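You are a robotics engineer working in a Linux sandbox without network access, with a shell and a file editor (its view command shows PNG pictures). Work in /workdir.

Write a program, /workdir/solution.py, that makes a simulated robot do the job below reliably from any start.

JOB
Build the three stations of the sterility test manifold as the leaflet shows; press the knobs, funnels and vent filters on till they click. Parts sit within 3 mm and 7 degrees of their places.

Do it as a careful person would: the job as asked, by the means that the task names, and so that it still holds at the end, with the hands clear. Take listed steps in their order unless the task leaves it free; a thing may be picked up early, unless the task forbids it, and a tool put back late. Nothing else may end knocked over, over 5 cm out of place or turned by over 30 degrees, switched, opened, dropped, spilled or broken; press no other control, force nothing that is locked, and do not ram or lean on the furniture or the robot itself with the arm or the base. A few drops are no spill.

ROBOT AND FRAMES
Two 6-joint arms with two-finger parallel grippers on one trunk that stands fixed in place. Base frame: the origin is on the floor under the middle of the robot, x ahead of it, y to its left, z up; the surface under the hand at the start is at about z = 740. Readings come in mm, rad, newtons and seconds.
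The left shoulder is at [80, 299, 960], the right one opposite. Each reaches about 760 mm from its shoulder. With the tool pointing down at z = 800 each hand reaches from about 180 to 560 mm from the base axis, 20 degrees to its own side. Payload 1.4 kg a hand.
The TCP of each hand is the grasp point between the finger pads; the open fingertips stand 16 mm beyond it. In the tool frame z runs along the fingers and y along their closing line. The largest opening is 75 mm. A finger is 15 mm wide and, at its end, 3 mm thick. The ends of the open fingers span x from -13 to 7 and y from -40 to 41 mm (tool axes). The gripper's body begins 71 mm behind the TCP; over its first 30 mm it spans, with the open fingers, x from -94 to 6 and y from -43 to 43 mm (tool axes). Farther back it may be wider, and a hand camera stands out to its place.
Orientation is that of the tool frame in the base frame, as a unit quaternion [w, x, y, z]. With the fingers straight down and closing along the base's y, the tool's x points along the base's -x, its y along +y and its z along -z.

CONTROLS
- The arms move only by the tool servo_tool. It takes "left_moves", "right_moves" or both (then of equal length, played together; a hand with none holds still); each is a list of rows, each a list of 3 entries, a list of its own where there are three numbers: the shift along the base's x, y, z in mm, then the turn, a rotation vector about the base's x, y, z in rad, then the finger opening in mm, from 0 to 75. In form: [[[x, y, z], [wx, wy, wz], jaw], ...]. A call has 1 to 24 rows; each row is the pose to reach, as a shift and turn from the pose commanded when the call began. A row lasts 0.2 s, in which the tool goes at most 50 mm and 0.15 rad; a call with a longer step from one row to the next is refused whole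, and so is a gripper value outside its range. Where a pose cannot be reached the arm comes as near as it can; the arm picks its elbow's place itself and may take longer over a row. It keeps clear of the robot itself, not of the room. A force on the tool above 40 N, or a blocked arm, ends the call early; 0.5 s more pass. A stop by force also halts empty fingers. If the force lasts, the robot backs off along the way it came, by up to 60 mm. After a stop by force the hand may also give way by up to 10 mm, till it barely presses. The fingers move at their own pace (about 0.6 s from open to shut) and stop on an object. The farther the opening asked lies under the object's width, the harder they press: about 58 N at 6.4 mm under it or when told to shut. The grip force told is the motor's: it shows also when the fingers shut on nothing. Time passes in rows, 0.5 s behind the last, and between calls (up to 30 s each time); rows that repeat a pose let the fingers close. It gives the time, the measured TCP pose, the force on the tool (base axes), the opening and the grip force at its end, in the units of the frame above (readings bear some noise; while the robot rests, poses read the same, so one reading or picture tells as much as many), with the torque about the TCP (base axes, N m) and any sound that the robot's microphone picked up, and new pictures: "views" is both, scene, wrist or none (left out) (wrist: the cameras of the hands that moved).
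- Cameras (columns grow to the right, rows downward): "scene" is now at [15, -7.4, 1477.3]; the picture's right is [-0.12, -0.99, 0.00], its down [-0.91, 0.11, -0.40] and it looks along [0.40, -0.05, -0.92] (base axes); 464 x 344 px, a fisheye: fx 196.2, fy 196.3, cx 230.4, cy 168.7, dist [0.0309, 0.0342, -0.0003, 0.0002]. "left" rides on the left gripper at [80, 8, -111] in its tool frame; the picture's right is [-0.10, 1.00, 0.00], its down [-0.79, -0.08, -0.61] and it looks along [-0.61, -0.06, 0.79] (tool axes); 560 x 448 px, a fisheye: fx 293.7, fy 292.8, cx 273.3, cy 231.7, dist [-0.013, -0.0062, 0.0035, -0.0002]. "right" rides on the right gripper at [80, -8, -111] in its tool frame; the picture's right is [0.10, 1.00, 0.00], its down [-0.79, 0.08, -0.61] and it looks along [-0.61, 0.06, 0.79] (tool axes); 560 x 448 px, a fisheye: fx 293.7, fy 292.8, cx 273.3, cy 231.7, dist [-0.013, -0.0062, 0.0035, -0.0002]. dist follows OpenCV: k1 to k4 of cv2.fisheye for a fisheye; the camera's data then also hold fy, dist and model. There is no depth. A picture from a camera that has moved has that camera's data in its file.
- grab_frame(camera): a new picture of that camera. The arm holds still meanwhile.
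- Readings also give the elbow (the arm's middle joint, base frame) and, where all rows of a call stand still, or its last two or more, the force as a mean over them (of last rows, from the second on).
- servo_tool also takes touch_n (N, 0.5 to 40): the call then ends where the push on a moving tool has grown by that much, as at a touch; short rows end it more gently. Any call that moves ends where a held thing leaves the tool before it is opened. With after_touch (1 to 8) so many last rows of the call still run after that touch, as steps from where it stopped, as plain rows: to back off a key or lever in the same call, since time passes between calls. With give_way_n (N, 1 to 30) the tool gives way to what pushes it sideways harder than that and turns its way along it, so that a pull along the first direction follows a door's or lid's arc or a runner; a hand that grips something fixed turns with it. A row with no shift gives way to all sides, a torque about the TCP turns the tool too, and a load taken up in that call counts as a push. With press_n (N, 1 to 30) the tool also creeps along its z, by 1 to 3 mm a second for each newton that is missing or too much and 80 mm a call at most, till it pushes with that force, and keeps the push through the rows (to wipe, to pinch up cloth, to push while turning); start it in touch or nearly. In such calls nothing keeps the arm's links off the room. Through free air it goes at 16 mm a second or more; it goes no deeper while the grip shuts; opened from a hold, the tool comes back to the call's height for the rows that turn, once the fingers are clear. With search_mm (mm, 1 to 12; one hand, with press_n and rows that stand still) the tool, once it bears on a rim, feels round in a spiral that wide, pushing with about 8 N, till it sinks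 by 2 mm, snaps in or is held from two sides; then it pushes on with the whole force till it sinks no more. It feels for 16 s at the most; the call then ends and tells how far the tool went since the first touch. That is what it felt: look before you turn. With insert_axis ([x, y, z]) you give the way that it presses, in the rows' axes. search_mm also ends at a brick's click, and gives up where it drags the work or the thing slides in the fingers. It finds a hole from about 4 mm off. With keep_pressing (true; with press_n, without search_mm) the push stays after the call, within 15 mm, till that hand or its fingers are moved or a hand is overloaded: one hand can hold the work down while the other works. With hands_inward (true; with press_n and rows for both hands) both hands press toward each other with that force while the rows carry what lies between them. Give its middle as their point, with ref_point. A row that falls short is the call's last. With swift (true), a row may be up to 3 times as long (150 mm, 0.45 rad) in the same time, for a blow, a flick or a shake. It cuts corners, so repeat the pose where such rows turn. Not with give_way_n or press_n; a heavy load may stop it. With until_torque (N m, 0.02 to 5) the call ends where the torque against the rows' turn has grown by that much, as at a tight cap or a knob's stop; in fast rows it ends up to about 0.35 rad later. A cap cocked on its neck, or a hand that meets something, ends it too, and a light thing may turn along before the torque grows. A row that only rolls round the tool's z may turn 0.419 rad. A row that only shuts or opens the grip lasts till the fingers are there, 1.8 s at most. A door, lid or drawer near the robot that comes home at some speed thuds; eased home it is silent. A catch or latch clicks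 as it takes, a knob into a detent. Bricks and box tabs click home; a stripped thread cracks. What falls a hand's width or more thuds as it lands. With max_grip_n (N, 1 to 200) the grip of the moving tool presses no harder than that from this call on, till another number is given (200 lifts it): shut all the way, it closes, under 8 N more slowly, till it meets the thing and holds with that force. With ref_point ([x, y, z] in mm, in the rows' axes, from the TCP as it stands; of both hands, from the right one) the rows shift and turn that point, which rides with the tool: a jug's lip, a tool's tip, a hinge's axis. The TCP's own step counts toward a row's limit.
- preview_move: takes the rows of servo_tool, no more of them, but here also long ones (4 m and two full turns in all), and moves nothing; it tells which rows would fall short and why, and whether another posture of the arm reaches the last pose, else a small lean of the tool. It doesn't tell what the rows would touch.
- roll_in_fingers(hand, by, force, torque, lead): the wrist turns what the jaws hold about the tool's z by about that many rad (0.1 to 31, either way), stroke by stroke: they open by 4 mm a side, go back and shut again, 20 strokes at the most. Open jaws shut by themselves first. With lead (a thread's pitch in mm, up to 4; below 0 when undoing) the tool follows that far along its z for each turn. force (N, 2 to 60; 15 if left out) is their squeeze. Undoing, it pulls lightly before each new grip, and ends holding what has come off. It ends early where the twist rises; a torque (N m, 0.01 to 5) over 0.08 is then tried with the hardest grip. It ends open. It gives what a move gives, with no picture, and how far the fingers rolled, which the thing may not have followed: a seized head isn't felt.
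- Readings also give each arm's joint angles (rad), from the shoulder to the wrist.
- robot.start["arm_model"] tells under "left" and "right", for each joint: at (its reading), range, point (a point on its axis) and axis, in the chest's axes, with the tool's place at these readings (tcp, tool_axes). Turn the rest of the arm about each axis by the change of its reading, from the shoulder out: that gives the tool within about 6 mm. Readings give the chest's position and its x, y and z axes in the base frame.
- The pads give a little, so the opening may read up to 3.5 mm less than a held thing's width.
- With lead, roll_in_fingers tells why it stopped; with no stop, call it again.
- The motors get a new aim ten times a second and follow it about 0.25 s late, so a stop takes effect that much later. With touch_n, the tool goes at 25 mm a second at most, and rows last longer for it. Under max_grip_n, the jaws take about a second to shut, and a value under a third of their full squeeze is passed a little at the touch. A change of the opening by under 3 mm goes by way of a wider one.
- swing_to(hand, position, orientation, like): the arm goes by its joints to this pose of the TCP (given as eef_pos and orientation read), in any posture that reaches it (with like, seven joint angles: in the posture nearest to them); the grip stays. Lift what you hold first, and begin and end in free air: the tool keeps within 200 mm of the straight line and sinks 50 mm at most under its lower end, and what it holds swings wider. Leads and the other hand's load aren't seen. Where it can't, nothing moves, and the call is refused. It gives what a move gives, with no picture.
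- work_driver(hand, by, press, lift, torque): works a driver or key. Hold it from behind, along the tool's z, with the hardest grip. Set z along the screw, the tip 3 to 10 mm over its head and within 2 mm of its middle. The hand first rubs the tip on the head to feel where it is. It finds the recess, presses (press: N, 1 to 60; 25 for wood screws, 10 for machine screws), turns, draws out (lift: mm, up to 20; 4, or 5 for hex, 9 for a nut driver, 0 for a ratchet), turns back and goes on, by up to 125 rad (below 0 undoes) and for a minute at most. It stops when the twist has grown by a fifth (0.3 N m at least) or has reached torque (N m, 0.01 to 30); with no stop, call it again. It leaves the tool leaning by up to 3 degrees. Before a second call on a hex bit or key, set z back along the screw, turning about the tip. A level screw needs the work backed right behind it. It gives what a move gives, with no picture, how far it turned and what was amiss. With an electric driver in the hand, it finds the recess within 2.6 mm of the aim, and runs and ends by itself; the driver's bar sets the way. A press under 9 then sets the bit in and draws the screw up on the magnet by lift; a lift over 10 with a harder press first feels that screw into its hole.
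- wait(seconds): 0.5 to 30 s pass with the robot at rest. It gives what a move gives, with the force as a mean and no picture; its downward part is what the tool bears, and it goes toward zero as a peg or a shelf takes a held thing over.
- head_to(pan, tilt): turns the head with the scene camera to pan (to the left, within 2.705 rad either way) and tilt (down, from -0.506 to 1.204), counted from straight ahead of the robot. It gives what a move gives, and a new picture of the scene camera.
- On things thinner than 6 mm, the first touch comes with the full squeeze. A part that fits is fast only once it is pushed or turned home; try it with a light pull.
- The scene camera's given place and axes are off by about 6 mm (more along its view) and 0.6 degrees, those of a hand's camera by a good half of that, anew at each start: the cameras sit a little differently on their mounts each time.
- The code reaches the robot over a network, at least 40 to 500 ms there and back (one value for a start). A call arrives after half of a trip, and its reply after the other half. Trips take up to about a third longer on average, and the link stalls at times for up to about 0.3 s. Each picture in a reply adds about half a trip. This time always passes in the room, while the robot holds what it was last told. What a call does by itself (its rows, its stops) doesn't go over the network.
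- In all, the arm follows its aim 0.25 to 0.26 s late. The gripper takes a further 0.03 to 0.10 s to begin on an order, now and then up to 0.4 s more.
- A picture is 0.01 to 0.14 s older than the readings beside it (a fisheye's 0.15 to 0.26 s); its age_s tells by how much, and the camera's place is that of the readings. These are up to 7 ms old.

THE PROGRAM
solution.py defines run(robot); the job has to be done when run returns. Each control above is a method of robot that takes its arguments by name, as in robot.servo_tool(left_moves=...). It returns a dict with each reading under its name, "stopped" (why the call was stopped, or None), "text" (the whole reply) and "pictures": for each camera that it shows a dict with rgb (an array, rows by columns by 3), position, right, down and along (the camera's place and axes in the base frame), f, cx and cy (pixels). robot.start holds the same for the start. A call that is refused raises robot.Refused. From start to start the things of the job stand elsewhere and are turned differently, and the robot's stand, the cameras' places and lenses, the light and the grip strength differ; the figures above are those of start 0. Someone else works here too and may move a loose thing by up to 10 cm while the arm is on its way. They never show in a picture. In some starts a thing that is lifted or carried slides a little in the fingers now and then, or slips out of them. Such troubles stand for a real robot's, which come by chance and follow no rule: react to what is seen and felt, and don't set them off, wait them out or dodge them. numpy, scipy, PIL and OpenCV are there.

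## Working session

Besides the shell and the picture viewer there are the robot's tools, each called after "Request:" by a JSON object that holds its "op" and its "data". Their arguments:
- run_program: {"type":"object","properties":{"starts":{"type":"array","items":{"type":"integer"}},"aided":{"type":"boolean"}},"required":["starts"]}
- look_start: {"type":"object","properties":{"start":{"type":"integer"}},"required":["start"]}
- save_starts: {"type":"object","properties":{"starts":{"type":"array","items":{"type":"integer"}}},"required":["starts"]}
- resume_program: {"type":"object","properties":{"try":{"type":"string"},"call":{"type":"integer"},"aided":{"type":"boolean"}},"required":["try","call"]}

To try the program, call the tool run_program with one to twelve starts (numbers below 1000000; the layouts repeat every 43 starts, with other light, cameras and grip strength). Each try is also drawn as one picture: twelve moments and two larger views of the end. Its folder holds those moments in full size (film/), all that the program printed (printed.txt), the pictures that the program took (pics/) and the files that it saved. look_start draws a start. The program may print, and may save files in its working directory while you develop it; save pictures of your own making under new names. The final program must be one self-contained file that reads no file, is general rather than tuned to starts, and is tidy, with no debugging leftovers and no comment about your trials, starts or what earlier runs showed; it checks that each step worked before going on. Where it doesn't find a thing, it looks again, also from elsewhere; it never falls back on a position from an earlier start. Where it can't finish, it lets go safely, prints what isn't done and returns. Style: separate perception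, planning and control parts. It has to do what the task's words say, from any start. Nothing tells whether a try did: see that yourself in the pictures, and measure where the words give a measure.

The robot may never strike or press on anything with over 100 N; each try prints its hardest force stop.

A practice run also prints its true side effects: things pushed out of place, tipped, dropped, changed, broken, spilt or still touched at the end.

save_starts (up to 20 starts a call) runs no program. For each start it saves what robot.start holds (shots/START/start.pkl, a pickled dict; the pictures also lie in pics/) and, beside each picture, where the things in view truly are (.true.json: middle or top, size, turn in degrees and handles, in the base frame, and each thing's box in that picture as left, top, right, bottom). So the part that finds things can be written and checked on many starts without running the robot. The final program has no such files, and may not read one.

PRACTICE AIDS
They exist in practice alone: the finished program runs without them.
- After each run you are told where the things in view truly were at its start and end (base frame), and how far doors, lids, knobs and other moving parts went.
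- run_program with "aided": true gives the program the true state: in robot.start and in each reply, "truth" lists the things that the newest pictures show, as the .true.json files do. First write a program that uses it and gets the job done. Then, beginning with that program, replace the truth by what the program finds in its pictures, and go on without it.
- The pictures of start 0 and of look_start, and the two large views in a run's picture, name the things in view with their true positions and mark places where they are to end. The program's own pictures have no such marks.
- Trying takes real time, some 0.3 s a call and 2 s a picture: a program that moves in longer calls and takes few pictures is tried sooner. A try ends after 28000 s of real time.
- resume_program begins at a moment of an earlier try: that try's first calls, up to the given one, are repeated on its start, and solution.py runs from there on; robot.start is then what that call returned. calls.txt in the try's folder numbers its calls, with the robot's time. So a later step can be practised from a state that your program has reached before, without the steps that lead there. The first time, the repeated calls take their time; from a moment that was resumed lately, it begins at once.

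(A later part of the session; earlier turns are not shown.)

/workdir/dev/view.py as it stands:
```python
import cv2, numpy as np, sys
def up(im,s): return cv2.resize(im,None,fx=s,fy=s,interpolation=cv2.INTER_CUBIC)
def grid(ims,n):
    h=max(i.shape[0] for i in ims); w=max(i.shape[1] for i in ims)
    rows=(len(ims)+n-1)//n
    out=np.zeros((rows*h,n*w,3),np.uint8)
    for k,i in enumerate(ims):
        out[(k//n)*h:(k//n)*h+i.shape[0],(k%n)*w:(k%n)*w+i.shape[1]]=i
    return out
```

```bash
cd /workdir/dev && cat src/d_arm.py src/e_detect.py src/f_world.py
```

```text
# ======================================================================================
# Planning: the arms' kinematics
# ======================================================================================

DOWN = np.diag([-1.0, 1.0, -1.0])


def facing(heading, lean):
    """The tool's orientation with the fingers leaning from straight down toward a heading."""
    return rot(heading * UP) @ rot([0, -lean, 0]) @ DOWN


class Arm:
    """One arm as its motors read it, with the small errors by which the true hand differs from that.

    There is an error twist before each joint, one of the tool, and a last one for the play of the moment.
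    """

    LINKS = np.array([(60, 300, 960), (20, 0, 0), (0, 0, 264), (-60, 0, 245), (0, 0, 74), (0, 0, 0),
                      (44, 0, 166.3), (0, 0, 0)])
    LOW = np.array([-2.58, -1.536, 0.45, -1.536, 0.035, -2.059])
    HIGH = np.array([2.58, 2.059, 3.054, 1.536, 3.107, 2.059])
    ZERO = np.array([0, 0, 0, 0, np.pi / 2, 0])
    ERROR_SIZES = np.array([(6.5, 6.5, 6.5, 0.45, 0.45, 0.3), (0.5, 0.5, 0.5, 0.15, 0.5, 0.15),
                            (0.5, 0.5, 1.5, 0.15, 0.35, 0.15), (0.5, 0.5, 1.5, 0.15, 2.6, 0.15),
                            (0.5, 0.5, 1.3, 1.3, 0.15, 0.15), (0.5, 0.5, 0.5, 0.15, 0.15, 1.9),
                            (1.0, 1.0, 1.0, 0.25, 0.25, 0.25), (0.9, 0.9, 0.9, 0.15, 0.15, 0.15)]
                           ) * [1, 1, 1, DEG, DEG, DEG]

    def __init__(self, name):
        self.name, self.side = name, SIDE[name]
        side = self.side
        self.links = self.LINKS * [1, side, 1]
        self.axes = np.array([(0, 0, -side), (0, 1, 0), (0, 1, 0), (0, 1, 0), (-side, 0, 0), (0, 0, -side)])
        self.errors = np.zeros((8, 6))
        along = unit([-0.609, -0.06 * side, 0.791])
        down = unit(np.cross(along, [-0.098 * side, 0.995, 0]))
        self.camera = pose(np.c_[np.cross(down, along), down, along], [80.4, 8.2 * side, -111.1])

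    def frames(self, joints, errors):
        """The frames in which the six joints turn, and the tool frame."""
        frame, found = pose(), []
        turns = np.vstack([self.axes * (joints - self.ZERO)[:, None], np.zeros((2, 3))])
        for link, error, turn in zip(self.links, errors, turns):
            found.append(frame @ pose(rot(error[3:]), link + error[:3]))
            frame = found[-1] @ pose(rot(turn))
        return found

    def as_read(self, joints):
        return self.frames(joints, 0 * self.errors)[-1]

    def tool(self, joints):
        return self.frames(joints, self.errors)[-1]

    def error_slopes(self, joints, point):
        """The twist of the hand about a point for a change of each error."""
        columns = []
        for frame in self.frames(joints, self.errors):
            axes = frame[:3, :3].T
            columns += [np.c_[axes, 0 * axes], np.c_[np.cross(axes, point - frame[:3, 3]), axes]]
        return np.vstack(columns).T

    def jacobian(self, joints, point):
        return np.einsum("ijk,jk->ij", self.error_slopes(joints, point).reshape(6, 8, 6)[:, :6, 3:], self.axes)

    def solve_as_read(self, poses):
        """The joint angles of an error-free arm for any number of tool poses."""
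        x, z = poses[..., :3, 0], poses[..., :3, 2]
        wrist = poses[..., :3, 3] - 44 * x - 166.3 * z - self.links[0]
        out = unit(wrist * [1, 1, 0])
        across = np.cross(UP, out)
        pitch = np.arctan2((z * out).sum(-1), z[..., 2]) % (2 * np.pi)
        swing = np.arcsin((z * across).sum(-1).clip(-1, 1))
        far, high = norm(wrist[..., :2]) - 74 * np.sin(pitch) - 20, wrist[..., 2] - 74 * np.cos(pitch)
        upper, fore = 264.0, np.hypot(245, 60)
        bend = np.arccos(((far ** 2 + high ** 2 - upper ** 2 - fore ** 2) / (2 * upper * fore)).clip(-1, 1))
        shoulder = np.arctan2(far, high) - np.arctan2(fore * np.sin(bend), upper + fore * np.cos(bend))
        elbow = bend + np.arctan2(60, 245)
        roll = np.arctan2((x * across).sum(-1), (poses[..., :3, 1] * across).sum(-1))
        return np.stack([-self.side * np.arctan2(out[..., 1], out[..., 0]), shoulder, elbow, pitch - shoulder - elbow,
                         np.pi / 2 + self.side * swing, -self.side * roll], -1)

    def solve_roughly(self, poses):
        """The joint readings for any number of true tool poses, allowing for the largest errors only."""
        foot = pose(None, self.links[0]) @ inv(self.frames(self.ZERO, self.errors)[0])
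        return self.solve_as_read(foot @ poses) - np.r_[0, (self.errors[1:6, 3:] * self.axes[1:]).sum(1)]

    def solve(self, goal):
        """The joint readings that bring the true tool to a pose, or as near as the joints allow."""
        joints = self.within_limits(self.solve_roughly(goal))
        for _ in range(3):
            now = self.tool(joints)
            joints = self.within_limits(joints + np.linalg.solve(self.jacobian(joints, now[:3, 3]), twist_between(now, goal)))
        return joints

    def within_limits(self, joints):
        return np.clip(joints, self.LOW + 0.005, self.HIGH - 0.005)

    def leeway(self, joints):
        return np.minimum(joints - self.LOW, self.HIGH - joints).min(-1)
# ======================================================================================
# Perception: finding things
# ======================================================================================


def sweep(view, body, about, reach, width):
    """Shifts a body on its level to where its outline best meets the picture's edges, and says how well."""
    outline = Outline(view, body)
    if len(outline) < 20:
        return 0.0
    every, steps = len(outline) // 90 + 1, np.arange(-reach, reach + 1, width, dtype=np.float32)
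    shifts = np.stack(np.meshgrid(steps, steps), -1).reshape(-1, 1, 2)
    pixels = outline.pixels[::every].astype(np.float32) + shifts
    marks = view.ridge_values(pixels, outline.normals[::every], width).mean(1)
    body.pose = shifted(body.pose, view.on_level(view.project(about) + shifts[marks.argmax(), 0], about[2]) - about)
    return marks.max()


def locate(view, shape, xs, ys, yaws):
    """The best fit of a large thing that stands on the table, searched from a coarse grid of poses."""
    bodies = [Body(shape, pose(rot(yaw * DEG * UP), (x, y, TABLE))) for x, y, yaw in itertools.product(xs, ys, yaws)]
    bodies.sort(key=lambda body: -sweep(view, body, body.place, 14, 1))
    fits = [Fit(body, spread((8, 8, 3), (0, 0, 3 * DEG)), [view], [body]).refine((1.2, 0.8)) for body in bodies[:30]]
    return max(fits, key=lambda fit: fit.score)


def find_cloths(view, beyond):
    """The green and teal heaps at the back of the table, each as a prism."""
    red, green, blue = view.hues()
    mask = cv2.morphologyEx(((green - red > 0.13) & (blue - green < 0.1)).astype(np.uint8), cv2.MORPH_OPEN, np.ones((5, 5)))
    cloths = []
    for contour in cv2.findContours(mask, cv2.RETR_EXTERNAL, cv2.CHAIN_APPROX_SIMPLE)[0]:
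        rim = view.on_level(cv2.approxPolyDP(cv2.convexHull(contour), 1, True)[:, 0], TABLE + 15)
        middle = rim.mean(0)
        if cv2.contourArea(contour) > 250 and beyond < middle[0] < beyond + 450:
            normals = unit(np.cross(np.roll(rim, 1, 0) - rim, UP))
            faces = np.c_[normals, (normals * (rim - middle)).sum(1)]
            cloths.append(Body(Shape(hulls=[[*faces * np.sign(faces[:, 3:]), (0, 0, 1, 115)]]), pose(None, middle)))
    return cloths


def colour_masks(view):
    """For each kind, the pixels whose colour it may have."""
    if view.masks is None:
        red, green, blue = view.hues()
        view.masks = {BASE: blue - green > 0.27, MEMBRANE: (green - red > 0.12) & (green - blue > 0.1),
                      VENT: (red - blue > 0.4) & (red > green), KNOB: (np.abs(blue - red) < 0.3) & (green < -0.4),
                      LID: (np.abs(blue - red) < 0.2) & (green - red < 0.12) & (green > -0.5), FUNNEL: green > -1.2}
    return view.masks


def coloured(view, part, radius=0.9, rise=0.0):
    """The share of a circle round a part's axis that has the part's colour; sizes count in the part's radius."""
    a, kind = np.arange(0, 6.28, 0.2), part.kind
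    circle = apply(part.pose, kind.radius * np.c_[radius * np.cos(a), radius * np.sin(a), rise + 0 * a] + kind.middle * UP)
    columns, rows = np.round(view.project(circle[view.sees(circle)])).astype(int).T
    return colour_masks(view)[kind][rows, columns].mean() if len(rows) else 0.0


def likeness(view, part):
    """How well the colours suit a part, from 0 to 1. Membranes and vent filters are pale on top only."""
    suits = min(1, coloured(view, part) / part.kind.share)
    toward = part.axis @ unit(view.eye - part.centre)
    if part.kind in (MEMBRANE, VENT) and abs(toward) > 0.35:
        suits *= 1 - 0.25 * abs(coloured(view, part, 0.52, 0.33 * np.sign(toward)) - (toward < 0))
    return suits


def resting(kind, axis, spot):
    """A part with its axis along a direction that rests on a level surface with its centre over a spot."""
    _, _, z0, z1, outer, _ = kind.shape.tubes.T
    lowest = (np.minimum(z0 * axis[2], z1 * axis[2]) - outer * norm(axis[:2])).min()
    return Part(kind, pose(turn_onto(UP, axis), spot - kind.middle * axis * [1, 1, 0] - lowest * UP))


def directions(tilts, step=30):
    """Unit vectors all round at each tilt from upright; the angles are in degrees."""
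    return [rot(heading * UP) @ rot([0, tilt * DEG, 0]) @ UP for tilt in tilts
            for heading in np.linspace(0, 2 * np.pi, int(360 / step * np.sin(tilt * DEG) + 1.01), endpoint=False)]


def suspects(view, kind, tilts, world):
    """Rough poses at which one picture may show a part of a kind, each with a mark."""
    tile, found, things = 28, [], world.things()
    pixels = np.array(list(itertools.product(*(range(tile // 2, size, tile) for size in view.rgb.shape[1::-1]))))
    points = view.on_level(pixels, TABLE + kind.middle)
    share = cv2.blur(colour_masks(view)[kind].astype(np.float32), (tile + 8,) * 2)[pixels[:, 1], pixels[:, 0]]
    points = points[(share > 0.03) & (norm(points - view.eye) < 450) & world.on_table(points)
                    & view.sees(points, world.scenery, -15)]
    spots = [world.floor(point) for point in points] + [seat.place + kind.depth * UP for seat in world.free_seats(kind)]
    for spot in spots:
        parts = [resting(kind, axis, spot) for axis in directions(tilts)]
        marks = [sweep(view, part, part.centre, tile // 2 + 2, 2) for part in parts]
        found += [(marks[k], parts[k]) for k in {0, *np.argsort(marks)[-2:]}
                  if marks[k] > 0.12 and coloured(view, parts[k]) > kind.share and stands_free(parts[k], things)]
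    return found


def stands_free(part, things):
    return all(thing.distance(part.centre) > 0.15 * part.kind.radius for thing in things)


def examine(part, views, things):
    """Fits a part to the views that show it and returns how well it fits and how much speaks for it."""
    things = [thing for thing in things if thing.distance(part.centre) < 150]
    near = [view for view in views if len(Outline(view, part, things)) > 30]
    near = sorted(near, key=lambda view: norm(view.eye - part.centre))[:5]
    Fit(part, wobble((5, 5, 4), 10 * DEG, part), near, [part], things).refine((3.0, 2.0, 1.2))
    scores, weights = [], []
    for view in near:
        twin = Part(part.kind, part.pose)
        fit = Fit(twin, wobble(1.2, 1 * DEG, twin), [view], [twin], things).refine((1.2, 0.8))
        scores.append(fit.score * likeness(view, twin))
        weights.append(fit.count * min(1, 250 / norm(view.eye - part.centre)) ** 2)
    score = np.dot(scores, weights) / (sum(weights) + 1e-9)
    return score, (score - 0.25) * np.sqrt(sum(weights))


def find_parts(views, kind, tilts, world):
    """The parts of a kind that the views show besides the known things, the surest first."""
    rough, things, found = [], world.things(), []
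    marked = [each for view in views for each in suspects(view, kind, tilts, world)]
    for _, part in sorted(marked, key=lambda each: -each[0]):
        alike = [other for other in rough if norm(other.centre - part.centre) < 0.5 * kind.radius + 5]
        if len(alike) < 5 and len(rough) < 40 and all(angle_between(other.axis, part.axis) > 0.5 for other in alike):
            rough.append(part)
    judged = [(*examine(part, views, things), part) for part in rough]
    for score, evidence, part in sorted(judged, key=lambda each: -each[1]):
        part.score, part.evidence = score, evidence  #D
        if score > 0.4 and evidence > 2 and stands_free(part, things) and all(
                norm(part.centre - other.centre) > 1.5 * kind.radius for other in found):
            found.append(part)
    DEV["judged"] = judged  #D
    note("found", kind.name, [f"{p.centre.round()} t{p.tilt / DEG:.0f} s{p.score:.2f} e{p.evidence:.1f}" for p in found[:4]])  #D
    return found
# ======================================================================================
# Perception: what stands where
# ======================================================================================


class World:
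    """Where the things are, with a Kalman filter over the arms' errors and the landmarks' places."""

    def __init__(self, arms):
        self.arms = arms
        self.landmarks = [Body(shape, pose()) for shape in (MANIFOLD, *BOARDS.values())]
        self.manifold, *self.boards = self.landmarks
        self.scenery, self.loose, self.mounted = [], [], []
        sizes = np.r_[Arm.ERROR_SIZES.ravel(), Arm.ERROR_SIZES.ravel()]
        self.covariance = np.diag(np.r_[sizes, np.zeros(9)] ** 2)
        self.drift = np.diag(np.r_[0.03 * sizes, [0.3, 0.3, 0.1 * DEG] * 3] ** 2)

    def seated(self, kind, station):
        return Part(kind, self.manifold.pose @ pose(None, (station, *kind.seat)), station)

    def free_seats(self, kind):
        return [self.seated(kind, station) for station in STATIONS if (kind, station) not in self.mounted
                and (kind not in SITS_ON or (SITS_ON[kind], station) in self.mounted)]

    def built(self):
        return [self.manifold] + [self.seated(*seat) for seat in self.mounted]

    def things(self):
        return self.built() + self.boards + self.scenery + self.loose

    def on_table(self, points, margin=0.0):
        local = points - (self.boards[0].place + self.boards[1].place) / 2
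        return (np.abs(local[..., 0] - 90) < 310 - margin) & (np.abs(local[..., 1]) < 600 - margin)

    def floor(self, point):
        """The spot on the table, a board or the manifold's block that lies under a point."""
        tops = [body.shape.hulls[0][5, 3] for body in self.landmarks if body.distance(np.r_[point[:2], TABLE + 3]) < 0]
        return np.r_[point[:2], TABLE + max(tops, default=0)]

    def columns(self, owner):
        """Where the errors of an arm or the place of a landmark lie in the filter's state."""
        if owner in self.arms:
            return 48 * self.arms.index(owner) + np.arange(48)
        return 96 + 3 * self.landmarks.index(owner) + np.arange(3)

    def put(self, landmark, at):
        """Takes a rough new pose for a landmark and forgets its old one."""
        columns = self.columns(landmark)
        landmark.pose = pose(rot(np.arctan2(at[1, 0], at[0, 0]) * UP), (*at[:2, 3], TABLE))
        self.covariance[columns] = self.covariance[:, columns] = 0
        self.covariance[columns, columns] = np.array([8, 8, 1.5 * DEG]) ** 2

    def take_overview(self, view):
        """Finds the large things in a picture of the scene camera and says whether all of them were there."""
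        fits = [locate(view, assembly_shape(self.mounted), range(250, 700, 100), range(-200, 201, 100), range(0, 360, 5))]
        fits += [locate(view, BOARDS[name], range(300, 700, 100), (side * 230, side * 330), range(-12, 13, 3))
                 for name, side in SIDE.items()]
        fits.append(locate(view, LEAFLET, range(500, 900, 80), range(-160, 161, 80), range(-21, 22, 3)))
        note("overview", [(round(fit.score, 2), fit.free.place) for fit in fits])  #D
        if min(fit.score for fit in fits) < 0.41:
            return False
        for landmark, fit in zip(self.landmarks, fits):
            self.put(landmark, fit.free.pose)
        self.scenery = [fits[-1].free, *find_cloths(view, self.boards[0].place[0] + 220)]
        return True

    def take_survey(self, views):
        """Registers the hands' views of the table and finds the loose parts in them anew."""
        self.loose = []
        for view in 2 * sorted(views, key=lambda view: -len(Outline(view, self.manifold))):
            self.register(view, self.landmarks)
        leaflet = self.scenery[0]
        leaflet.pose[2, 3] = TABLE
        Fit(leaflet, spread((8, 8, 0), (0, 0, 2 * DEG)), views, [leaflet], self.built()).refine((6, 4, 2.5, 1.5))
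        for kind in (BASE, MEMBRANE, VENT, FUNNEL, LID, KNOB):
            self.add_parts(views, kind, (0,) if kind in (FUNNEL, LID) else kind.rests)

    def lacking(self, kind):
        return len(STATIONS) - sum(part.kind is kind for part in self.built()[1:] + self.loose)

    def add_parts(self, views, kind, tilts):
        if self.lacking(kind):
            self.loose += find_parts(views, kind, tilts, self)[:self.lacking(kind)]

    def register(self, view, landmarks):
        """Fits a hand's view to landmarks, learns from the result, and returns those that it found."""
        play = self.columns(view.arm)[-6:]
        self.covariance += self.drift
        self.covariance[play] = self.covariance[:, play] = view.arm.errors[-1] = 0
        self.covariance[play, play] = Arm.ERROR_SIZES[-1] ** 2
        view.pose = view.arm.tool(view.joints) @ view.arm.camera
        return [landmark for landmark in landmarks if self.match(view, landmark)]

    def match(self, view, landmark):
        arm, place = view.arm, self.columns(landmark)
        slopes = np.zeros((6, len(self.covariance)))
        slopes[:, self.columns(arm)] = arm.error_slopes(view.joints, view.eye)
        slopes[:, place] = -np.c_[np.eye(6)[:, :2], np.r_[np.cross(UP, view.eye - landmark.place), UP]]
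        built, firm = self.built(), [landmark]
        if landmark is self.manifold:
            firm += [part for part in built[1:] if part.kind in (KNOB, BASE, FUNNEL)]
        fit = Fit(view, slopes @ self.covariance @ slopes.T, [view], firm, built + self.loose)
        if norm(landmark.place - view.eye) > 480 or sum(map(len, fit.outlines())) < 0.2 * len(landmark.shape.points):
            return False
        fit.search()
        note(f"register {shape_name(landmark.shape)} pic {view.number} score {fit.score:.2f} n {fit.count} surprise {fit.surprise():.1f}", tw(twist_between(fit.prior, view.pose)))  #D
        if fit.score < 0.42 or fit.surprise() > 40:
            view.pose = fit.prior
            return False
        gain = self.covariance @ slopes.T @ np.linalg.inv(fit.prior_covariance)
        change = gain @ twist_between(fit.prior, view.pose)
        self.covariance -= gain @ (fit.prior_covariance - fit.covariance) @ gain.T
        seen_from = inv(landmark.pose) @ view.pose
        for each in self.arms:
            each.errors += change[self.columns(each)].reshape(8, 6)
        for each in self.landmarks:
            each.pose = nudged(each.pose, np.insert(change[self.columns(each)], 2, [0, 0, 0]))
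        view.pose = landmark.pose @ seen_from
        arm.errors[-1] += twist_between(pose(), inv(arm.tool(view.joints)) @ view.pose @ inv(arm.camera))
        return True
```

```bash
cd /workdir/dev && cat src/g_plan.py src/h_control.py src/i_job.py
```

```text
# ======================================================================================
# Planning: grasps and paths
# ======================================================================================

LEANS = np.arange(-180, 180, 7.5) * DEG
TURNS = np.array([pose(rot(angle * UP)) for angle in np.arange(0, 360, 12) * DEG])
APPROACH = 45.0
ROBOT = Body(Shape(tubes=[(0, 0, 0, 1600, 70, 0), (60, 300, 0, 1000, 85, 0), (60, -300, 0, 1000, 85, 0)],
                   hulls=[box_hull((-400, -520, 0), (150, 520, 860))]), pose())


def hand_balls(opening):
    """Balls (x, y, z, radius) in the tool frame that fill the fingers, the gripper and its camera."""
    balls = [(x, y, -93, 23) for x in (-72, -44, -16) for y in (-22, 22)]
    balls += [(-44, 0, -130, 38), (-44, 0, -175, 45), (35, 0, -122, 18), (84, 0, -116, 25)]
    for z, radius, back, count in ((14.4, 1.6, -6, 3), (8, 1.8, -10, 4), (0, 2.5, -15, 4), (-12, 3.6, -21, 4),
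                                   (-25, 6, -27, 3), (-41, 9, -35, 3), (-59, 12, -45, 3)):
        balls += [(x, side * (opening / 2 + radius), z, radius)
                  for x in np.linspace(back, 6.3 - radius, count) for side in (-1, 1)]
    return np.array(balls)


def load_balls(kind, grip):
    """Balls in the tool frame that fill a held part."""
    balls = []
    for _, _, z0, z1, outer, _ in kind.shape.tubes:
        radius = min(outer, (z1 - z0) / 2, 8)
        balls += [(*apply(grip, ((outer - radius) * np.cos(a), (outer - radius) * np.sin(a), z)), radius)
                  for a in np.arange(0, 6.2, 20 / outer) for z in {z0 + radius, z1 - radius}]
    return np.array(balls)


def clearance(poses, balls, obstacles):
    """For each tool pose, how far the balls stay from the table and the obstacles, up to 30 mm."""
    centres = poses[:, None, :3, 3] + balls[:, :3] @ poses[:, :3, :3].transpose(0, 2, 1)
    gaps = np.minimum((centres[..., 2] - TABLE - balls[:, 3]).min(1), 30)
    extent = norm(balls[:, :3]) + balls[:, 3]
    for body in obstacles:
        away = body.distance(poses[:, :3, 3])
        for group in (extent < 45, (extent >= 45) & (extent < 110), extent >= 110):
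            near = np.flatnonzero(away - extent[group].max() < gaps)
            if len(near):
                gap = body.distance(centres[np.ix_(near, group)]) - balls[group, 3]
                gaps[near] = np.minimum(gaps[near], gap.min(1))
    return gaps


def opening_for(kind):
    return 2 * kind.radius + 13


def grasp(kind, lean):
    """The tool's pose in a part's frame, with the fingers leaning by an angle from the part's axis."""
    height = kind.middle + (kind.hold - kind.middle) * np.clip(2 * np.cos(lean), -1, 1)
    return pose(facing(0, lean), height * UP) @ pose(None, (1 - 3 * np.sin(2 * lean), 0, -11))


def backed_off(poses, distance):
    """Tool poses drawn back upward in the plane between the fingers."""
    closing, moved = poses[..., :3, 1], poses.copy()
    moved[..., :3, 3] += distance * unit(UP - closing[..., 2:] * closing)
    return moved


def rate_poses(arm, poses, opening, obstacles, raised=0.0):
    """A cost for taking or leaving a part with the tool at each pose; infinite where it cannot be done."""
    shape, poses = poses.shape[:-2], poses.reshape(-1, 4, 4)
    joints = arm.solve_roughly(poses)
    leeway = np.minimum(arm.leeway(joints), arm.leeway(arm.solve_roughly(backed_off(poses, APPROACH))))
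    slant = np.arccos(np.clip(-poses[:, 2, 2], -1, 1))
    costs = (3 * np.exp(-np.maximum(leeway, 0) / 0.15) + 0.25 * joints[:, 5] ** 2 + (slant / (40 * DEG)) ** 4
             + 3 * poses[:, 2, 1] ** 2)
    costs[(leeway < 0.05) | (slant > 70 * DEG)] = np.inf
    balls = hand_balls(opening)
    for distance, weight in ((raised, 1.5), (raised + 8, 5), (APPROACH, 2)):
        alive = np.flatnonzero(costs < np.inf)
        if len(alive):
            gaps = clearance(backed_off(poses[alive], distance), balls, obstacles)
            costs[alive] += np.where(gaps < 0.5, np.inf, weight * np.exp(-np.maximum(gaps, 0) / 5))
    return costs.reshape(shape)


def poses_around(part, grasps):
    """The tool poses for each grasp, turned to every side round the part's axis."""
    return pose(turn_onto(UP, part.axis), part.place) @ TURNS @ np.array(grasps)[:, None]


def find_path(arm, start, end, balls, obstacles):
    """Joint waypoints from start to end that rise as far as it takes to stay clear."""
    def raised(joints, height):
        tool = shifted(arm.as_read(joints), max(0, height - arm.as_read(joints)[2, 3]) * UP)
        inward = unit((arm.links[0] - tool[:3, 3]) * [1, 1, 0])
        tries = arm.solve_as_read(np.array([shifted(tool, pull * inward) for pull in (0, 15, 30, 60, 90, 130, -30, -60)]))
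        return next((each for each in tries if arm.leeway(each) > 0.004), joints)

    best, lowest = (-np.inf, None), min(arm.as_read(joints)[2, 3] for joints in (start, end))
    midway = arm.solve_as_read(pose(facing(0, 15 * DEG), arm.links[0] + (380, 0, 0)))
    midway[0] = (start[0] + end[0]) / 2
    for detour, rise in itertools.product(([], [midway]), (0, 30, 60, 90, 120, 160, 200)):
        way = np.array([start, raised(start, lowest + rise), *detour, raised(end, lowest + rise), end])
        steps = np.vstack([np.linspace(a, b, int(np.abs(b - a).max() / 0.04) + 2) for a, b in zip(way, way[1:])])
        poses = np.array([arm.tool(joints) for joints in steps])
        gaps = clearance(poses, balls, obstacles)
        gone = np.r_[0, np.cumsum(norm(np.diff(poses[:, :3, 3], axis=0)))]
        wanted = np.minimum(22, np.minimum(gaps[0] + 0.1 * gone, gaps[-1] + 0.1 * (gone[-1] - gone)) - 3)
        spare = (gaps - wanted).min()
        if spare >= 0:
            return way
        if spare > best[0] + 1:
            best = (spare, way)
    note("no clear path", best[0])  #D
    return best[1]


@dataclass
class Transfer:
    """A way to take a part to a goal: the arm, and the tool's poses at both ends."""
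    cost: float = np.inf
    arm: Arm = None
    part: Part = None
    take: np.ndarray = None
    goal: Part = None
    put: np.ndarray = None


def cheapest(transfers):
    return min([Transfer(), *transfers], key=lambda transfer: transfer.cost)


class Planner:
    """Chooses how to get parts to their seats."""

    def __init__(self, world):
        self.world = world

    def obstacles(self, without=None):
        return [ROBOT] + [body for body in self.world.things() if body is not without]

    def best_sides(self, arm, part, grasps, without, raised=0.0, near=None):
        """For each grasp, the cost and the tool pose of the best side from which to come at a part."""
        poses = poses_around(part, grasps)
        costs = rate_poses(arm, poses, opening_for(part.kind), self.obstacles(without), raised)
        if near is not None:
            costs += 2 * np.minimum(norm(arm.solve_roughly(backed_off(poses, APPROACH)) - near), 1)
        return costs.min(1), poses[np.arange(len(grasps)), costs.argmin(1)]

    def direct(self, parts, goals, arms, near=None):
        """The best way to take one of the parts to one of the goals in one grasp."""
        grasps, found = [grasp(parts[0].kind, lean) for lean in LEANS], []
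        for arm in arms:
            takes = [self.best_sides(arm, part, grasps, part, near=near) for part in parts]
            usable = np.flatnonzero(np.min([costs for costs, _ in takes], axis=0) < np.inf)
            for goal in goals if len(usable) else []:
                put_costs, puts = self.best_sides(arm, goal, [grasps[k] for k in usable], parts[0] if len(parts) == 1 else None, 5)
                for part, (costs, poses) in zip(parts, takes):
                    total = costs[usable] + 1.5 * put_costs + 0.5 * ((LEANS[usable] - 15 * DEG) / (30 * DEG)).clip(-2, 2) ** 2
                    k = total.argmin()
                    found.append(Transfer(total[k], arm, part, poses[usable[k]], goal, puts[k]))
        return cheapest(found)

    def placing(self, arm, grip, goals, near=None):
        """The best way to bring a part that is already held to one of the goals."""
        sides = [self.best_sides(arm, goal, [inv(grip)], None, 5, near) for goal in goals]
        return cheapest(Transfer(costs[0], arm, goal=goal, put=poses[0]) for goal, (costs, poses) in zip(goals, sides))
# ======================================================================================
# Control: one hand
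# ======================================================================================


class Setback(Exception):
    """A step did not work out."""


class Hand:
    """Moves one arm by joint waypoints. The joints are springs with friction, so it pushes by aiming beyond."""

    STIFFNESS = np.array([80, 80, 80, 10, 10, 10]) * 1000.0
    FRICTION = np.array([3.0, 6.5, 6.0, 3.0, 5.0, 3.5]) / 1000

    def __init__(self, robot, name):
        self.robot, self.name, self.arm = robot, name, Arm(name)
        self.read(robot.start)
        self.aim, self.jaw = self.joints.copy(), 75.0
        self.droop = np.zeros(6)
        self.held, self.grip = None, None

    @property
    def tool(self):
        return self.arm.tool(self.joints)

    def read(self, reply):
        joints = np.delete(reply[f"{self.name}_joint angles"], 2)
        finer = self.arm.solve_as_read(pose(self.arm.as_read(joints)[:3, :3], reply[f"{self.name}_eef_pos"]))
        self.joints = finer if np.abs(finer - joints).max() < 0.02 else joints
        self.width = reply[f"{self.name}_grip_width"]

    def look(self):
        view = View(self.robot.grab_frame(camera=self.name)["pictures"][self.name])
        view.arm, view.joints, view.pose = self.arm, self.joints, self.tool @ self.arm.camera
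        view.screens = [Body(gripper_shapes(self.arm.side, self.width)[1], inv(self.arm.camera))]
        if self.held:
            view.screens.append(Body(self.held.shape, inv(self.arm.camera) @ self.grip))
        keep_view(view, self)  #D
        return view

    def send(self, aims, **options):
        """Plays joint aims as rows and returns all that the robot said."""
        aims, said = list(aims), ""
        while aims:
            start, rows, last = self.arm.as_read(self.aim), [], np.zeros(6)
            for aim in aims[:24]:
                twist = twist_between(start, self.arm.as_read(aim))
                if rows and norm(twist[3:] - last[3:]) > 0.148:
                    break
                rows.append([twist[:3].tolist(), twist[3:].tolist(), float(self.jaw)])
                last = twist
            reply = self.robot.servo_tool(**{f"{self.name}_moves": rows}, **options)
            dump("move", self.name, self.joints, self.aim, aims[:len(rows)], self.droop.copy())  #D
            self.read(reply)
            dump("moved", self.joints)  #D
            self.aim, aims, said = aims[len(rows) - 1], aims[len(rows):], said + reply["text"]
            if reply["stopped"] or any("out of reach" in key for key in reply):
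                self.aim = self.joints.copy()
                raise Setback(f"the {self.name} arm stopped: {reply['stopped'] or 'out of reach'}")
        return said

    def follow(self, waypoints, speed=1.0, rest=1):
        """Goes through joint waypoints, easing in and out; speed is a share of the top speed."""
        way = np.array([self.aim, *map(self.arm.within_limits, waypoints)])
        way = np.vstack([np.linspace(a, b, int(np.abs(b - a).max() / 0.1) + 2) for a, b in zip(way, way[1:])])
        poses = [self.arm.as_read(joints) for joints in way]
        twists = np.array([twist_between(a, b) for a, b in zip(poses, poses[1:])])
        gone = np.r_[0, np.cumsum(np.maximum(norm(twists[:, :3]) / 46, norm(twists[:, 3:]) / 0.13) + 1e-9)]
        share = np.linspace(0, 1, int(1.5 * gone[-1] / speed) + 2)[1:]
        share -= 0.5 * np.sin(2 * np.pi * share) / (2 * np.pi)
        aims = np.array([np.interp(share * gone[-1], gone, column) for column in way.T]).T
        return self.send([*aims, *[aims[-1]] * rest])

    def lead(self, start, end):
        """How far beyond its end a joint move must be aimed to get there."""
        return self.droop + self.FRICTION * np.tanh((end - start) / 0.002)

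    def slide(self, goal, speed=0.3, free=True):
        """Takes the true tool straight to a pose."""
        start, twist = self.tool, twist_between(self.tool, goal)
        way = [self.joints] + [self.arm.solve(nudged(start, share * twist))
                               for share in np.linspace(0, 1, int(norm(twist[:3]) / 8) + 2)[1:]]
        said = self.follow([end + self.lead(self.joints, end) for end in way[1:]], speed)
        if free:
            self.droop += 0.3 * np.clip(way[-1] - self.joints, -0.01, 0.01)
        return said

    def settle(self, goal, tolerance, tries=4):
        """Works the last millimetres of position out against the joints' friction."""
        for _ in range(tries):
            miss = goal[:3, 3] - self.tool[:3, 3]
            note("   settle", miss)  #D
            if norm(miss * [1, 1, 0.5]) < tolerance:
                break
            self.follow([self.arm.solve_as_read(shifted(self.arm.as_read(self.aim), np.clip(1.2 * miss, -4, 4)))])
        return goal[:3, 3] - self.tool[:3, 3]

    def bearing(self, force, point):
        """The joint aims with which the hand, as it stands, pushes with a force at a point."""
        return self.joints + self.droop + force @ self.arm.jacobian(self.joints, point)[:3] / self.STIFFNESS

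    def force(self):
        """The force with which the hand pushes, from how far the joints are held off their aims."""
        torques = (self.aim - self.droop - self.joints) * self.STIFFNESS
        weights = 1 / (self.FRICTION * self.STIFFNESS + 150)
        slopes = self.arm.jacobian(self.joints, apply(self.tool, (0, 0, 15)))[:3].T
        return np.linalg.lstsq(slopes * weights[:, None], torques * weights, rcond=None)[0]

    def set_jaw(self, opening, **options):
        self.jaw = float(np.clip(opening, 0, 75))
        return self.send([self.aim] * 2, **options)
# ======================================================================================
# Control: the job
# ======================================================================================


def aligned(tool, part, goal):
    """The tool pose that puts a part, held as it is, onto the goal with the least turn."""
    return shifted(turned(tool, turn_onto(part.axis, goal.axis), part.place), goal.place - part.place)


class Job:
    """Mounts the parts in the leaflet's order."""

    def __init__(self, robot):
        self.robot = robot
        self.hands = {name: Hand(robot, name) for name in SIDE}
        self.world = World([hand.arm for hand in self.hands.values()])
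        self.planner = Planner(self.world)

    def travel(self, hand, goal):
        for other in self.hands.values():
            if other is not hand:
                self.park(other)
        self.route(hand, hand.arm.solve(goal))

    def route(self, hand, end):
        balls = hand_balls(max(hand.jaw, hand.width))
        if hand.held:
            balls = np.vstack([balls, load_balls(hand.held, hand.grip)])
        way = find_path(hand.arm, hand.joints, end, balls, self.planner.obstacles())
        hand.follow(way[1:] + hand.droop, 0.7 if hand.held else 1.0)

    def park(self, hand):
        side = hand.arm.side
        end = hand.arm.solve_as_read(pose(facing(side * 50 * DEG, 0), (270, side * 540, 980)))
        if np.abs(hand.joints - end).max() > 0.1:
            self.route(hand, end)

    def fit_camera(self, hand):
        """Finds how the hand's camera sits from where it sees the fingers."""
        view = hand.look()
        view.pose, view.screens = hand.arm.camera, []
        fingers = Body(gripper_shapes(hand.arm.side, hand.width)[0], pose())
        fit = Fit(view, spread(3, 0.3 * DEG), [view], [fingers]).search()
        note("fingers", hand.name, round(fit.score, 2), tw(twist_between(fit.prior, view.pose)))  #D
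        if fit.score > 0.45:
            hand.arm.camera = view.pose
        return fit.score > 0.45

    def fit_part(self, view, part, shift, tilt):
        fit = Fit(part, wobble(shift, tilt, part.axis), [view], [part], self.world.things()).search()
        note(f"part pic {view.number} score {fit.score:.2f} n {fit.count} tilt {part.tilt / DEG:.1f}", part.place, tw(twist_between(fit.prior, part.pose)))  #D
        if part.tilt < 3 * DEG:
            part.pose = turned(part.pose, turn_onto(part.axis, UP), part.centre)
            fit = Fit(part, wobble(2, 0.3 * DEG), [view], [part], self.world.things()).refine((1.2, 0.8))
        return fit.score > 0.3

    def fit_held(self, hand, view, slip=1.0):
        """Finds the held part in the view, and with that how it sits in the fingers."""
        part, axes = Part(hand.held, hand.tool @ hand.grip), np.kron(np.eye(2), hand.tool[:3, :3])
        lever = np.eye(6)
        lever[:3, 3:] = np.cross(np.eye(3), -part.kind.hold * part.axis).T
        covariance = lever @ axes @ spread((slip, 0.4, slip), np.array([0.7, 2 * slip, 0.7]) * DEG) @ (lever @ axes).T
        screen = view.screens.pop()
        fit = Fit(part, covariance, [view], [part], self.world.built()).search()
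        note(f"held pic {view.number} score {fit.score:.2f} n {fit.count} in tool", tw(axes.T @ twist_between(fit.prior, part.pose)), "sd", tw(np.sqrt(np.diag(fit.covariance))))  #D
        hand.grip = inv(hand.tool) @ part.pose
        view.screens.append(Body(screen.shape, inv(hand.arm.camera) @ hand.grip))
        return part

    def pick(self, transfer, goals):
        hand, part = self.hands[transfer.arm.name], transfer.part
        hand.jaw = opening_for(part.kind)
        for _ in range(3):
            self.travel(hand, backed_off(transfer.take, APPROACH))
            view = hand.look()
            if not self.fit_part(view, part, (6, 6, 4), 6 * DEG):
                raise Setback(f"the {part.kind.name} is not where it was")
            transfer = self.planner.direct([part], goals, [hand.arm], hand.joints)
            if transfer.cost == np.inf:
                raise Setback(f"the {part.kind.name} cannot be taken as planned")
            if np.abs(hand.arm.solve(backed_off(transfer.take, APPROACH)) - hand.joints).max() < 0.3:
                break
        held = inv(transfer.take) @ part.pose
        hand.slide(backed_off(transfer.take, 32), 0.6)
        hand.slide(backed_off(transfer.take, 1))
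        view = hand.look()
        self.fit_part(view, part, 1.5, 1 * DEG)
        take = aligned(transfer.take, Part(part.kind, transfer.take @ held), part)
        hand.settle(take, 1.2)
        hand.set_jaw(0)
        note("closed", hand.width, 2 * part.kind.radius)  #D
        if not -5 < hand.width - 2 * part.kind.radius < 2:
            hand.set_jaw(opening_for(part.kind))
            hand.slide(backed_off(hand.tool, APPROACH))
            raise Setback(f"the {part.kind.name} was not gripped")
        grip = Part(part.kind, inv(hand.tool) @ part.pose)
        centred = turned(grip.pose, turn_onto(grip.axis, grip.axis * [1, 0, 1]), grip.centre)
        hand.held, hand.grip = part.kind, shifted(centred, grip.centre * [0, -1, 0])
        self.world.loose.remove(part)
        hand.slide(shifted(hand.tool, 35 * UP), 0.4)
        self.fit_held(hand, hand.look(), 2)
        return hand

    def sight(self, hand, station):
        """Takes a picture over a seat and returns the held part and the part as it should end up."""
        view, kind = hand.look(), hand.held
        if not (self.world.register(view) or self.world.register(view, 8)):
            note("MANIFOLD NOT FOUND")  #D
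        part, goal = self.fit_held(hand, view), self.world.seated(kind, station)
        if kind in SITS_ON:
            built = self.world.built()
            support = built[1 + self.world.mounted.index((SITS_ON[kind], station))]
            fit = Fit(support, wobble((0.7, 0.7, 0.5), 0.5 * DEG), [view], [support], built).search()
            note(f"support score {fit.score:.2f} n {fit.count}", tw(twist_between(fit.prior, support.pose)))  #D
            goal.pose = support.pose @ inv(fit.prior) @ goal.pose
        return part, goal

    def mount(self, hand, stations):
        kind = hand.held
        goals = [self.world.seated(kind, station) for station in stations]
        transfer = self.planner.placing(hand.arm, hand.grip, goals)
        if transfer.cost == np.inf:
            raise Setback("no way to the seat")
        station = stations[goals.index(transfer.goal)]
        self.travel(hand, shifted(transfer.put, (kind.depth + 28) * UP))
        part, goal = self.sight(hand, station)
        for attempt in range(4):
            for turn in range(4):
                over = shifted(aligned(hand.tool, part, goal), (kind.depth + 4) * UP)
                if turn == 0 and attempt == 0:
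                    hand.slide(shifted(over, 12 * UP), 0.5)
                    hand.slide(over)
                hand.settle(over, 0.6)
                part, goal = self.sight(hand, station)
                note("  hover off", part.place - goal.place - kind.depth * UP, "tilt", round(angle_between(part.axis, goal.axis) / DEG, 1))  #D
                if norm((part.place - goal.place)[:2]) < 0.7:
                    break
            height = lambda: (hand.tool @ hand.grip)[2, 3] - goal.place[2]
            hand.slide(shifted(hand.tool, (kind.depth - 5 - height()) * UP), 0.06, free=False)
            note("  entered to", round(height(), 1), "of", kind.depth, "force", hand.force(), "off", (hand.tool @ hand.grip)[:2, 3] - goal.place[:2])  #D
            if height() > kind.depth - 2.5:
                tip = (hand.tool @ hand.grip)[:3, 3]
                pushes = [(0, 0, -4)] + [(2 * np.cos(a), 2 * np.sin(a), -4) for a in np.arange(9) * np.pi / 4] + [(0, 0, -4)]
                hand.follow([hand.bearing(np.array(push), tip) for push in pushes], 0.3)
                note("  wiggled to", round(height(), 1), "force", hand.force(), "off", (hand.tool @ hand.grip)[:2, 3] - goal.place[:2])  #D
            if height() < kind.depth - 2.5:
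                break
            hand.follow([hand.joints + hand.droop], 0.5)
            part, goal = self.sight(hand, station)
            note("  on rim, off", part.place - goal.place - kind.depth * UP)  #D
            hand.slide(shifted(hand.tool, 8 * UP))
            part, goal = self.sight(hand, station)
        hand.slide(shifted(hand.tool, -height() * UP), 0.15, free=False)
        note("  slid to", round(height(), 1), "force", hand.force())  #D
        for force in (6, 12, 18, 24, 30) if kind.clicks else (6,):
            said = hand.follow([hand.bearing(-force * UP, (hand.tool @ hand.grip)[:3, 3])], 0.4)
            note("  pressed", force, "to", round(height(), 1), "force", hand.force(), [l for l in said.split("\n") if "click" in l or "sound" in l or hand.name + "_ft" in l])  #D
            if "click" in said:
                break
        hand.follow([hand.joints + hand.droop], 0.6)
        hand.follow([hand.joints + hand.droop], 0.6)
        part, goal = self.sight(hand, station)  #D
        note("  seated off", part.place - goal.place, "tilt", round(angle_between(part.axis, goal.axis) / DEG, 1))  #D
        hand.set_jaw(2 * kind.radius + 10)
        hand.held = None
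        self.world.mounted.append((kind, station))
        hand.slide(backed_off(hand.tool, APPROACH), 0.4)
        view = hand.look()
        self.world.register(view)
        built = self.world.built()
        fit = Fit(built[-1], wobble(1.5, 2 * DEG), [view], built[-1:], built).search()
        note(f"  CHECK pic {view.number} score {fit.score:.2f}", tw(twist_between(fit.prior, built[-1].pose)))  #D

    def run(self):
        dev_survey(self)  #D
        for kind in KINDS:
            for _ in range(4):
                stations = [station for station in STATIONS if (kind, station) not in self.world.mounted
                            and (kind not in SITS_ON or (SITS_ON[kind], station) in self.world.mounted)]
                parts = [part for part in self.world.loose if part.kind is kind]
                if not stations or not parts or sum(k is kind for k, _ in self.world.mounted) >= DEV_COUNT:
                    break
                goals = [self.world.seated(kind, station) for station in stations]
                transfer = self.planner.direct(parts, goals, self.world.arms)
                note("=====", kind.name, transfer.cost, transfer.arm and (transfer.arm.name, transfer.part.place, transfer.arm.solve(transfer.take), "lean", round(angle_between(-transfer.put[:3, 2], UP) / DEG)))  #D
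                if transfer.cost == np.inf:
                    break
                try:
                    self.mount(self.pick(transfer, goals), stations)
                except Setback as setback:
                    print(setback)
                    note("SETBACK", setback)  #D
                    if any(hand.held for hand in self.hands.values()):
                        return


def run(robot):
    robot = Spy(robot)  #D
    Job(robot).run()
```

```bash
cd /workdir/dev && cat build.py devkit.py lib.py d4.py; ls ../runs | tail -30
```

```text
import glob,sys,re
parts=[open(f).read().rstrip('\n') for f in sorted(glob.glob('/workdir/dev/src/*.py'))]
s='\n\n\n'.join(parts)+'\n'
if 'final' in sys.argv: s=''.join(l for l in s.splitlines(True) if not l.rstrip().endswith('#D'))
else: s=s.replace('import itertools','import os; os.environ["OPENBLAS_NUM_THREADS"]="1"; import itertools',1)+'\n\n'+open('/workdir/dev/devkit.py').read()+''.join(a+'\n' for a in sys.argv[1:])
compile(s,'s','exec');open('/workdir/solution.py','w').write(s);print(len(s.splitlines()),'lines')
# dev helpers, exec'd into the solution's namespace
import os, sys, time, pickle, json
cv2.setNumThreads(1)
np.set_printoptions(precision=2,suppress=True,linewidth=220)
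DEV=dict(t=0,calls=0,t0=time.time(),f=None,truth=[],log=None)
DEV_COUNT=1
def tw(t): return np.asarray(t)*[1,1,1,57.3,57.3,57.3]
def note(*a):
    if DEV['f']: print(f"[{DEV['calls']} {DEV['t']:.0f}s]",*a,file=DEV['f'],flush=True)
    elif DEV.get('talk'): print(*a)
def dump(*r):
    if DEV['log']: pickle.dump(r,DEV['log']);DEV['log'].flush()
def keep_view(view,hand): view.number=DEV['calls'];view.width=hand.width
View.number=-1;View.width=75
class Spy:
    def __init__(s,robot):
        s.r=robot;s.start=robot.start;s.Refused=robot.Refused
        DEV['f']=open('dbg.txt','w');DEV['log']=open('log.pkl','wb');s.take(robot.start)
    def take(s,d):
        for t in d.get('truth',[]):
            DEV['truth']=[o for o in DEV['truth'] if o['name']!=t['name'] or norm(np.subtract(o['centre'],t['centre']))>15]+[t]
    def __getattr__(s,n):
        def call(**kw):
            d=getattr(s.r,n)(**kw);DEV['calls']+=1;DEV['t']=d.get('t',DEV['t']);s.take(d)
            dump('call',DEV['calls'],n,kw,{k:v for k,v in d.items() if k!='pictures'},time.time()-DEV['t0'],time.process_time())
            extra={k:v for k,v in d.items() if k not in s.start and 'mean' not in k and 'joints allow' not in k}
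            if extra and n!='grab_frame': note('   EXTRA',extra)
            return d
        return call
def shape_name(sh): return next((k.name for k in KINDS if k.shape is sh),'manifold' if sh is MANIFOLD else next((n+' board' for n,b in BOARDS.items() if b is sh),'?'))
_search=Fit.search
def _logged(self,*a,**k):
    r=_search(self,*a,**k);v=self.views[0]
    dump('fit',dict(pic=v.number,hand=v.arm and v.arm.name,cam=v.pose,mount=v.arm and v.arm.camera,width=v.width,who=sys._getframe(1).f_code.co_name,score=self.score,count=self.count,prior=self.prior,cov=self.prior_covariance,joints=v.joints,
        bodies=[(shape_name(b.shape),b.pose) for b in self.bodies],others=[(shape_name(b.shape),b.pose) for b in self.others if b not in self.bodies],screens=[(shape_name(b.shape),b.pose) for b in v.screens]))
    return r
Fit.search=_logged
def truth_part(t):
    k=[k for k in KINDS if k.name==t['name']][0]
    return Part(k,pose(None,[*t['centre'][:2],t['centre'][2]-k.shape.tubes[:,3].max()/2]))
def dev_survey(job):
    w=job.world
    for h in job.hands.values(): job.park(h)
    job.robot.head_to(pan=0,tilt=1.15)
    m=[t for t in DEV['truth'] if t['name']=='filter manifold'][-1]
    w.manifold.pose=pose(rot(m['yaw']*DEG*UP),[*m['centre'][:2],740]);c=w.manifold.place
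    for h in job.hands.values():
        s=h.arm.side
        job.travel(h,pose(facing(0,0),(450,s*330,900)));job.fit_camera(h)
        az=np.arctan2(c[1]-300*s,c[0]-60)
        for dh,tl,back,z in ((0,10,170,190),(s*.9,20,70,160),(-s*.8,25,60,150)):
            job.travel(h,pose(facing(az+dh,tl*DEG),c+[-back*np.cos(az+dh),-back*np.sin(az+dh),z]))
            w.register(h.look())
    w.loose=[truth_part(t) for t in DEV['truth'] if t['name']!='filter manifold' and t['tilt']<20]
    note('loose',len(w.loose))
    if norm(c[:2]-[462,12])<20:
        w.boards=[Body(BOARDS[n],pose(None,(407.5,281*s,740))) for n,s in SIDE.items()]
        w.scenery=[Body(Shape(hulls=[box_hull((0,-212,0),(100,212,300))]),pose(rot([0,.45,0]),(594,0,740)))]
SURVEY=((280,470,950,10,-5),(280,150,950,-15,-5),(430,120,920,-20,10),(480,230,920,-95,0),(460,420,920,85,0),(450,400,900,5,15))
def survey_only(robot):
    robot=Spy(robot);job=Job(robot)
    for h in job.hands.values(): job.park(h)
    robot.head_to(pan=0,tilt=1.1)
    for h in job.hands.values():
        s=h.arm.side
        for x,y,z,hd,tl in SURVEY:
            job.travel(h,pose(facing(s*hd*DEG,tl*DEG),(x,s*y,z)));v=h.look();dump('view',v.number,h.name,h.joints,h.width)
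import glob,os
os.environ['OPENBLAS_NUM_THREADS']='1'
for _f in sorted(glob.glob('/workdir/dev/src/*.py')):
    exec(compile(open(_f).read(),_f,'exec'))
exec(open('/workdir/dev/devkit.py').read())
from view import up, grid
np.set_printoptions(precision=2,suppress=True,linewidth=220)
def snaps(run):
    L=pickle.load(open(f'/workdir/runs/{run}/log.pkl','rb'))
    return [dict(d,cam=list(d['pictures'])[0],P=list(d['pictures'].values())[0]) for k,d in L if k=='snap']
def draw(view,bodies,s=2,flip=True,crop=None,others=None,size=None,gamma=1):
    im=up((255*(view.rgb[:,:,::-1]/255.)**gamma).astype(np.uint8),s);allp=[]
    for b in bodies:
        o=Outline(view,b,bodies if others is None else others)
        if not len(o): continue
        o.find_edges(3);m,w=o.misses(0.8);allp.append(o.pixels)
        for p,k in zip(o.pixels,w):
            cv2.circle(im,tuple(np.round(((p+.5)*s-.5)*16).astype(int)),12 if s<5 else 20,(0,255,0) if k>.5 else (0,0,255),-1,cv2.LINE_AA,4)
    if crop is not None and allp:
        p=np.vstack(allp) if crop=='all' else allp[0];c=(p.max(0)+p.min(0))/2*s;r=int(((p.max(0)-p.min(0)).max()/2+8)*s)
        im=cv2.getRectSubPix(im,(2*r,2*r),tuple(map(float,c)))
    if size: im=cv2.resize(im,(size,size*im.shape[0]//im.shape[1]),interpolation=cv2.INTER_AREA)
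    return im[::-1,::-1].copy() if flip else im
def label(im,t): return cv2.putText(im,str(t),(4,16),0,.5,(0,255,255),1,cv2.LINE_AA)
def readlog(run):
    out=[]
    with open(f'/workdir/runs/{run}/log.pkl','rb') as f:
        while True:
            try: out.append(pickle.load(f))
            except Exception: return out
_PICS={}
def picmap(run):
    if run not in _PICS:
        fs=sorted([f for f in glob.glob(f'/workdir/runs/{run}/pics/*.png') if '/000_' not in f],key=lambda f:int(os.path.basename(f).split('_')[0]))
        _PICS[run]=dict(zip([r[1] for r in readlog(run) if r[0]=='call' and r[2] in ('grab_frame','head_to')],fs))
    return _PICS[run]
def load_pic(run,n):
    f=picmap(run)[n];P=json.load(open(f[:-4]+'.json'));P['rgb']=cv2.imread(f)[:,:,::-1];return P
def load_view(run,n):
    v=View(load_pic(run,n));v.number=n;return v
SHAPES={**{k.name:k.shape for k in KINDS},'manifold':MANIFOLD,**{n+' board':b for n,b in BOARDS.items()}}
def restore(run,r):
    v=load_view(run,r['pic']);v.pose=r['cam']
    v.screens=[Body(SHAPES[n] if n!='?' else gripper_shapes(SIDE[r['hand']],r['width'])[1],p) for n,p in r['screens']]
    return v,[Body(SHAPES[n],p) for n,p in r['bodies'] if n!='?'],[Body(SHAPES[n],p) for n,p in r['others'] if n!='?']
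SV=[1,4,6,8,12,15,16,17,18,20,23,27]
def all_truth(run):
    T=[]
    for r in readlog(run):
        if r[0]=='call':
            for t in r[4].get('truth',[]): T=[o for o in T if o['name']!=t['name'] or norm(np.subtract(o['centre'],t['centre']))>15]+[t]
    return T
__name__='x';exec(open('d2.py').read())
def gcentre(p): return p.place+p.axis*p.kind.shape.tubes[:,3].max()/2
_fp=find_parts
def find_parts(V,kind,tilts,w):
    t0=time.time();F=_fp(V,kind,tilts,w);out=[];off=[t for t in T if t['name']=='filter manifold'][0]['centre']-w.manifold.place-[0,0,26]
    for p in F[:4]:
        d=min([(norm(t['centre']-gcentre(p)-off),t['tilt']) for t in T if t['name']==kind.name],default=(99,0));alt=max([e for sc,e,q in DEV['judged'] if norm(p.centre-q.centre)<20 and angle_between(p.axis,q.axis)>25*DEG],default=0)
        if p.score<.5 or alt>.85*p.evidence or (d[0]<25 and (d[0]>5 or abs(d[1]-p.tilt/DEG)>7)) or p is F[-1] and len(F)>3:
            out.append(f"#{F.index(p)} s{p.score:.2f} e{p.evidence:.1f}/{alt:.1f} t{p.tilt/DEG:.0f}"+(f"({d[1]}) d{d[0]:.0f}" if d[0]<25 else f" ?{p.centre[:2].round()}"))
    if out or len(F)<3: print(f'  {kind.name[-6:]} n{len(F)}',' | '.join(out))
    return F
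def save_world(w,f): pickle.dump(([(a.errors,a.camera) for a in w.arms],[b.pose for b in w.landmarks],[(b.shape.hulls,b.pose) for b in w.scenery],[(p.kind.name,p.pose) for p in w.loose]),open(f,'wb'))
for s in map(int,sys.argv[1:]):
    run=f'010_start{s}';T=all_truth(run);t0=time.time();print('start',s)
    sc=load_view(run,list(picmap(run))[0]);arms={n:Arm(n) for n in SIDE};w=World(list(arms.values()));assert w.take_overview(sc)
    V=survey_views(run,arms)
    for v in V[::6]:
        a=v.arm;v.pose=a.camera;Fit(v,spread(3,.3*DEG),[v],[Body(gripper_shapes(a.side,v.width)[0],pose())]).search();a.camera=v.pose
    for v in V: v.screens=[Body(gripper_shapes(v.arm.side,v.width)[1],inv(v.arm.camera))];v.pose=v.arm.tool(v.joints)@v.arm.camera
    w.take_survey(V);save_world(w,f'/tmp/world{s}.pkl');print('  time',round(time.time()-t0),'cloths',len(w.scenery)-1,'leaflet',w.scenery[0].place-w.boards[1].place-pickle.load(open('gba.pkl','rb'))[s][1][3][1][:3,3]+pickle.load(open('gba.pkl','rb'))[s][1][2][1][:3,3])
002_start0
004_start0
005_start0
006_start16
006_start2
006_start4
006_start7
007_start0
007_start2
008_start0
008_start43
009_start0
010_start1
010_start12
010_start15
010_start16
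010_start17
010_start18
010_start20
010_start23
010_start27
010_start4
010_start6
010_start8
```

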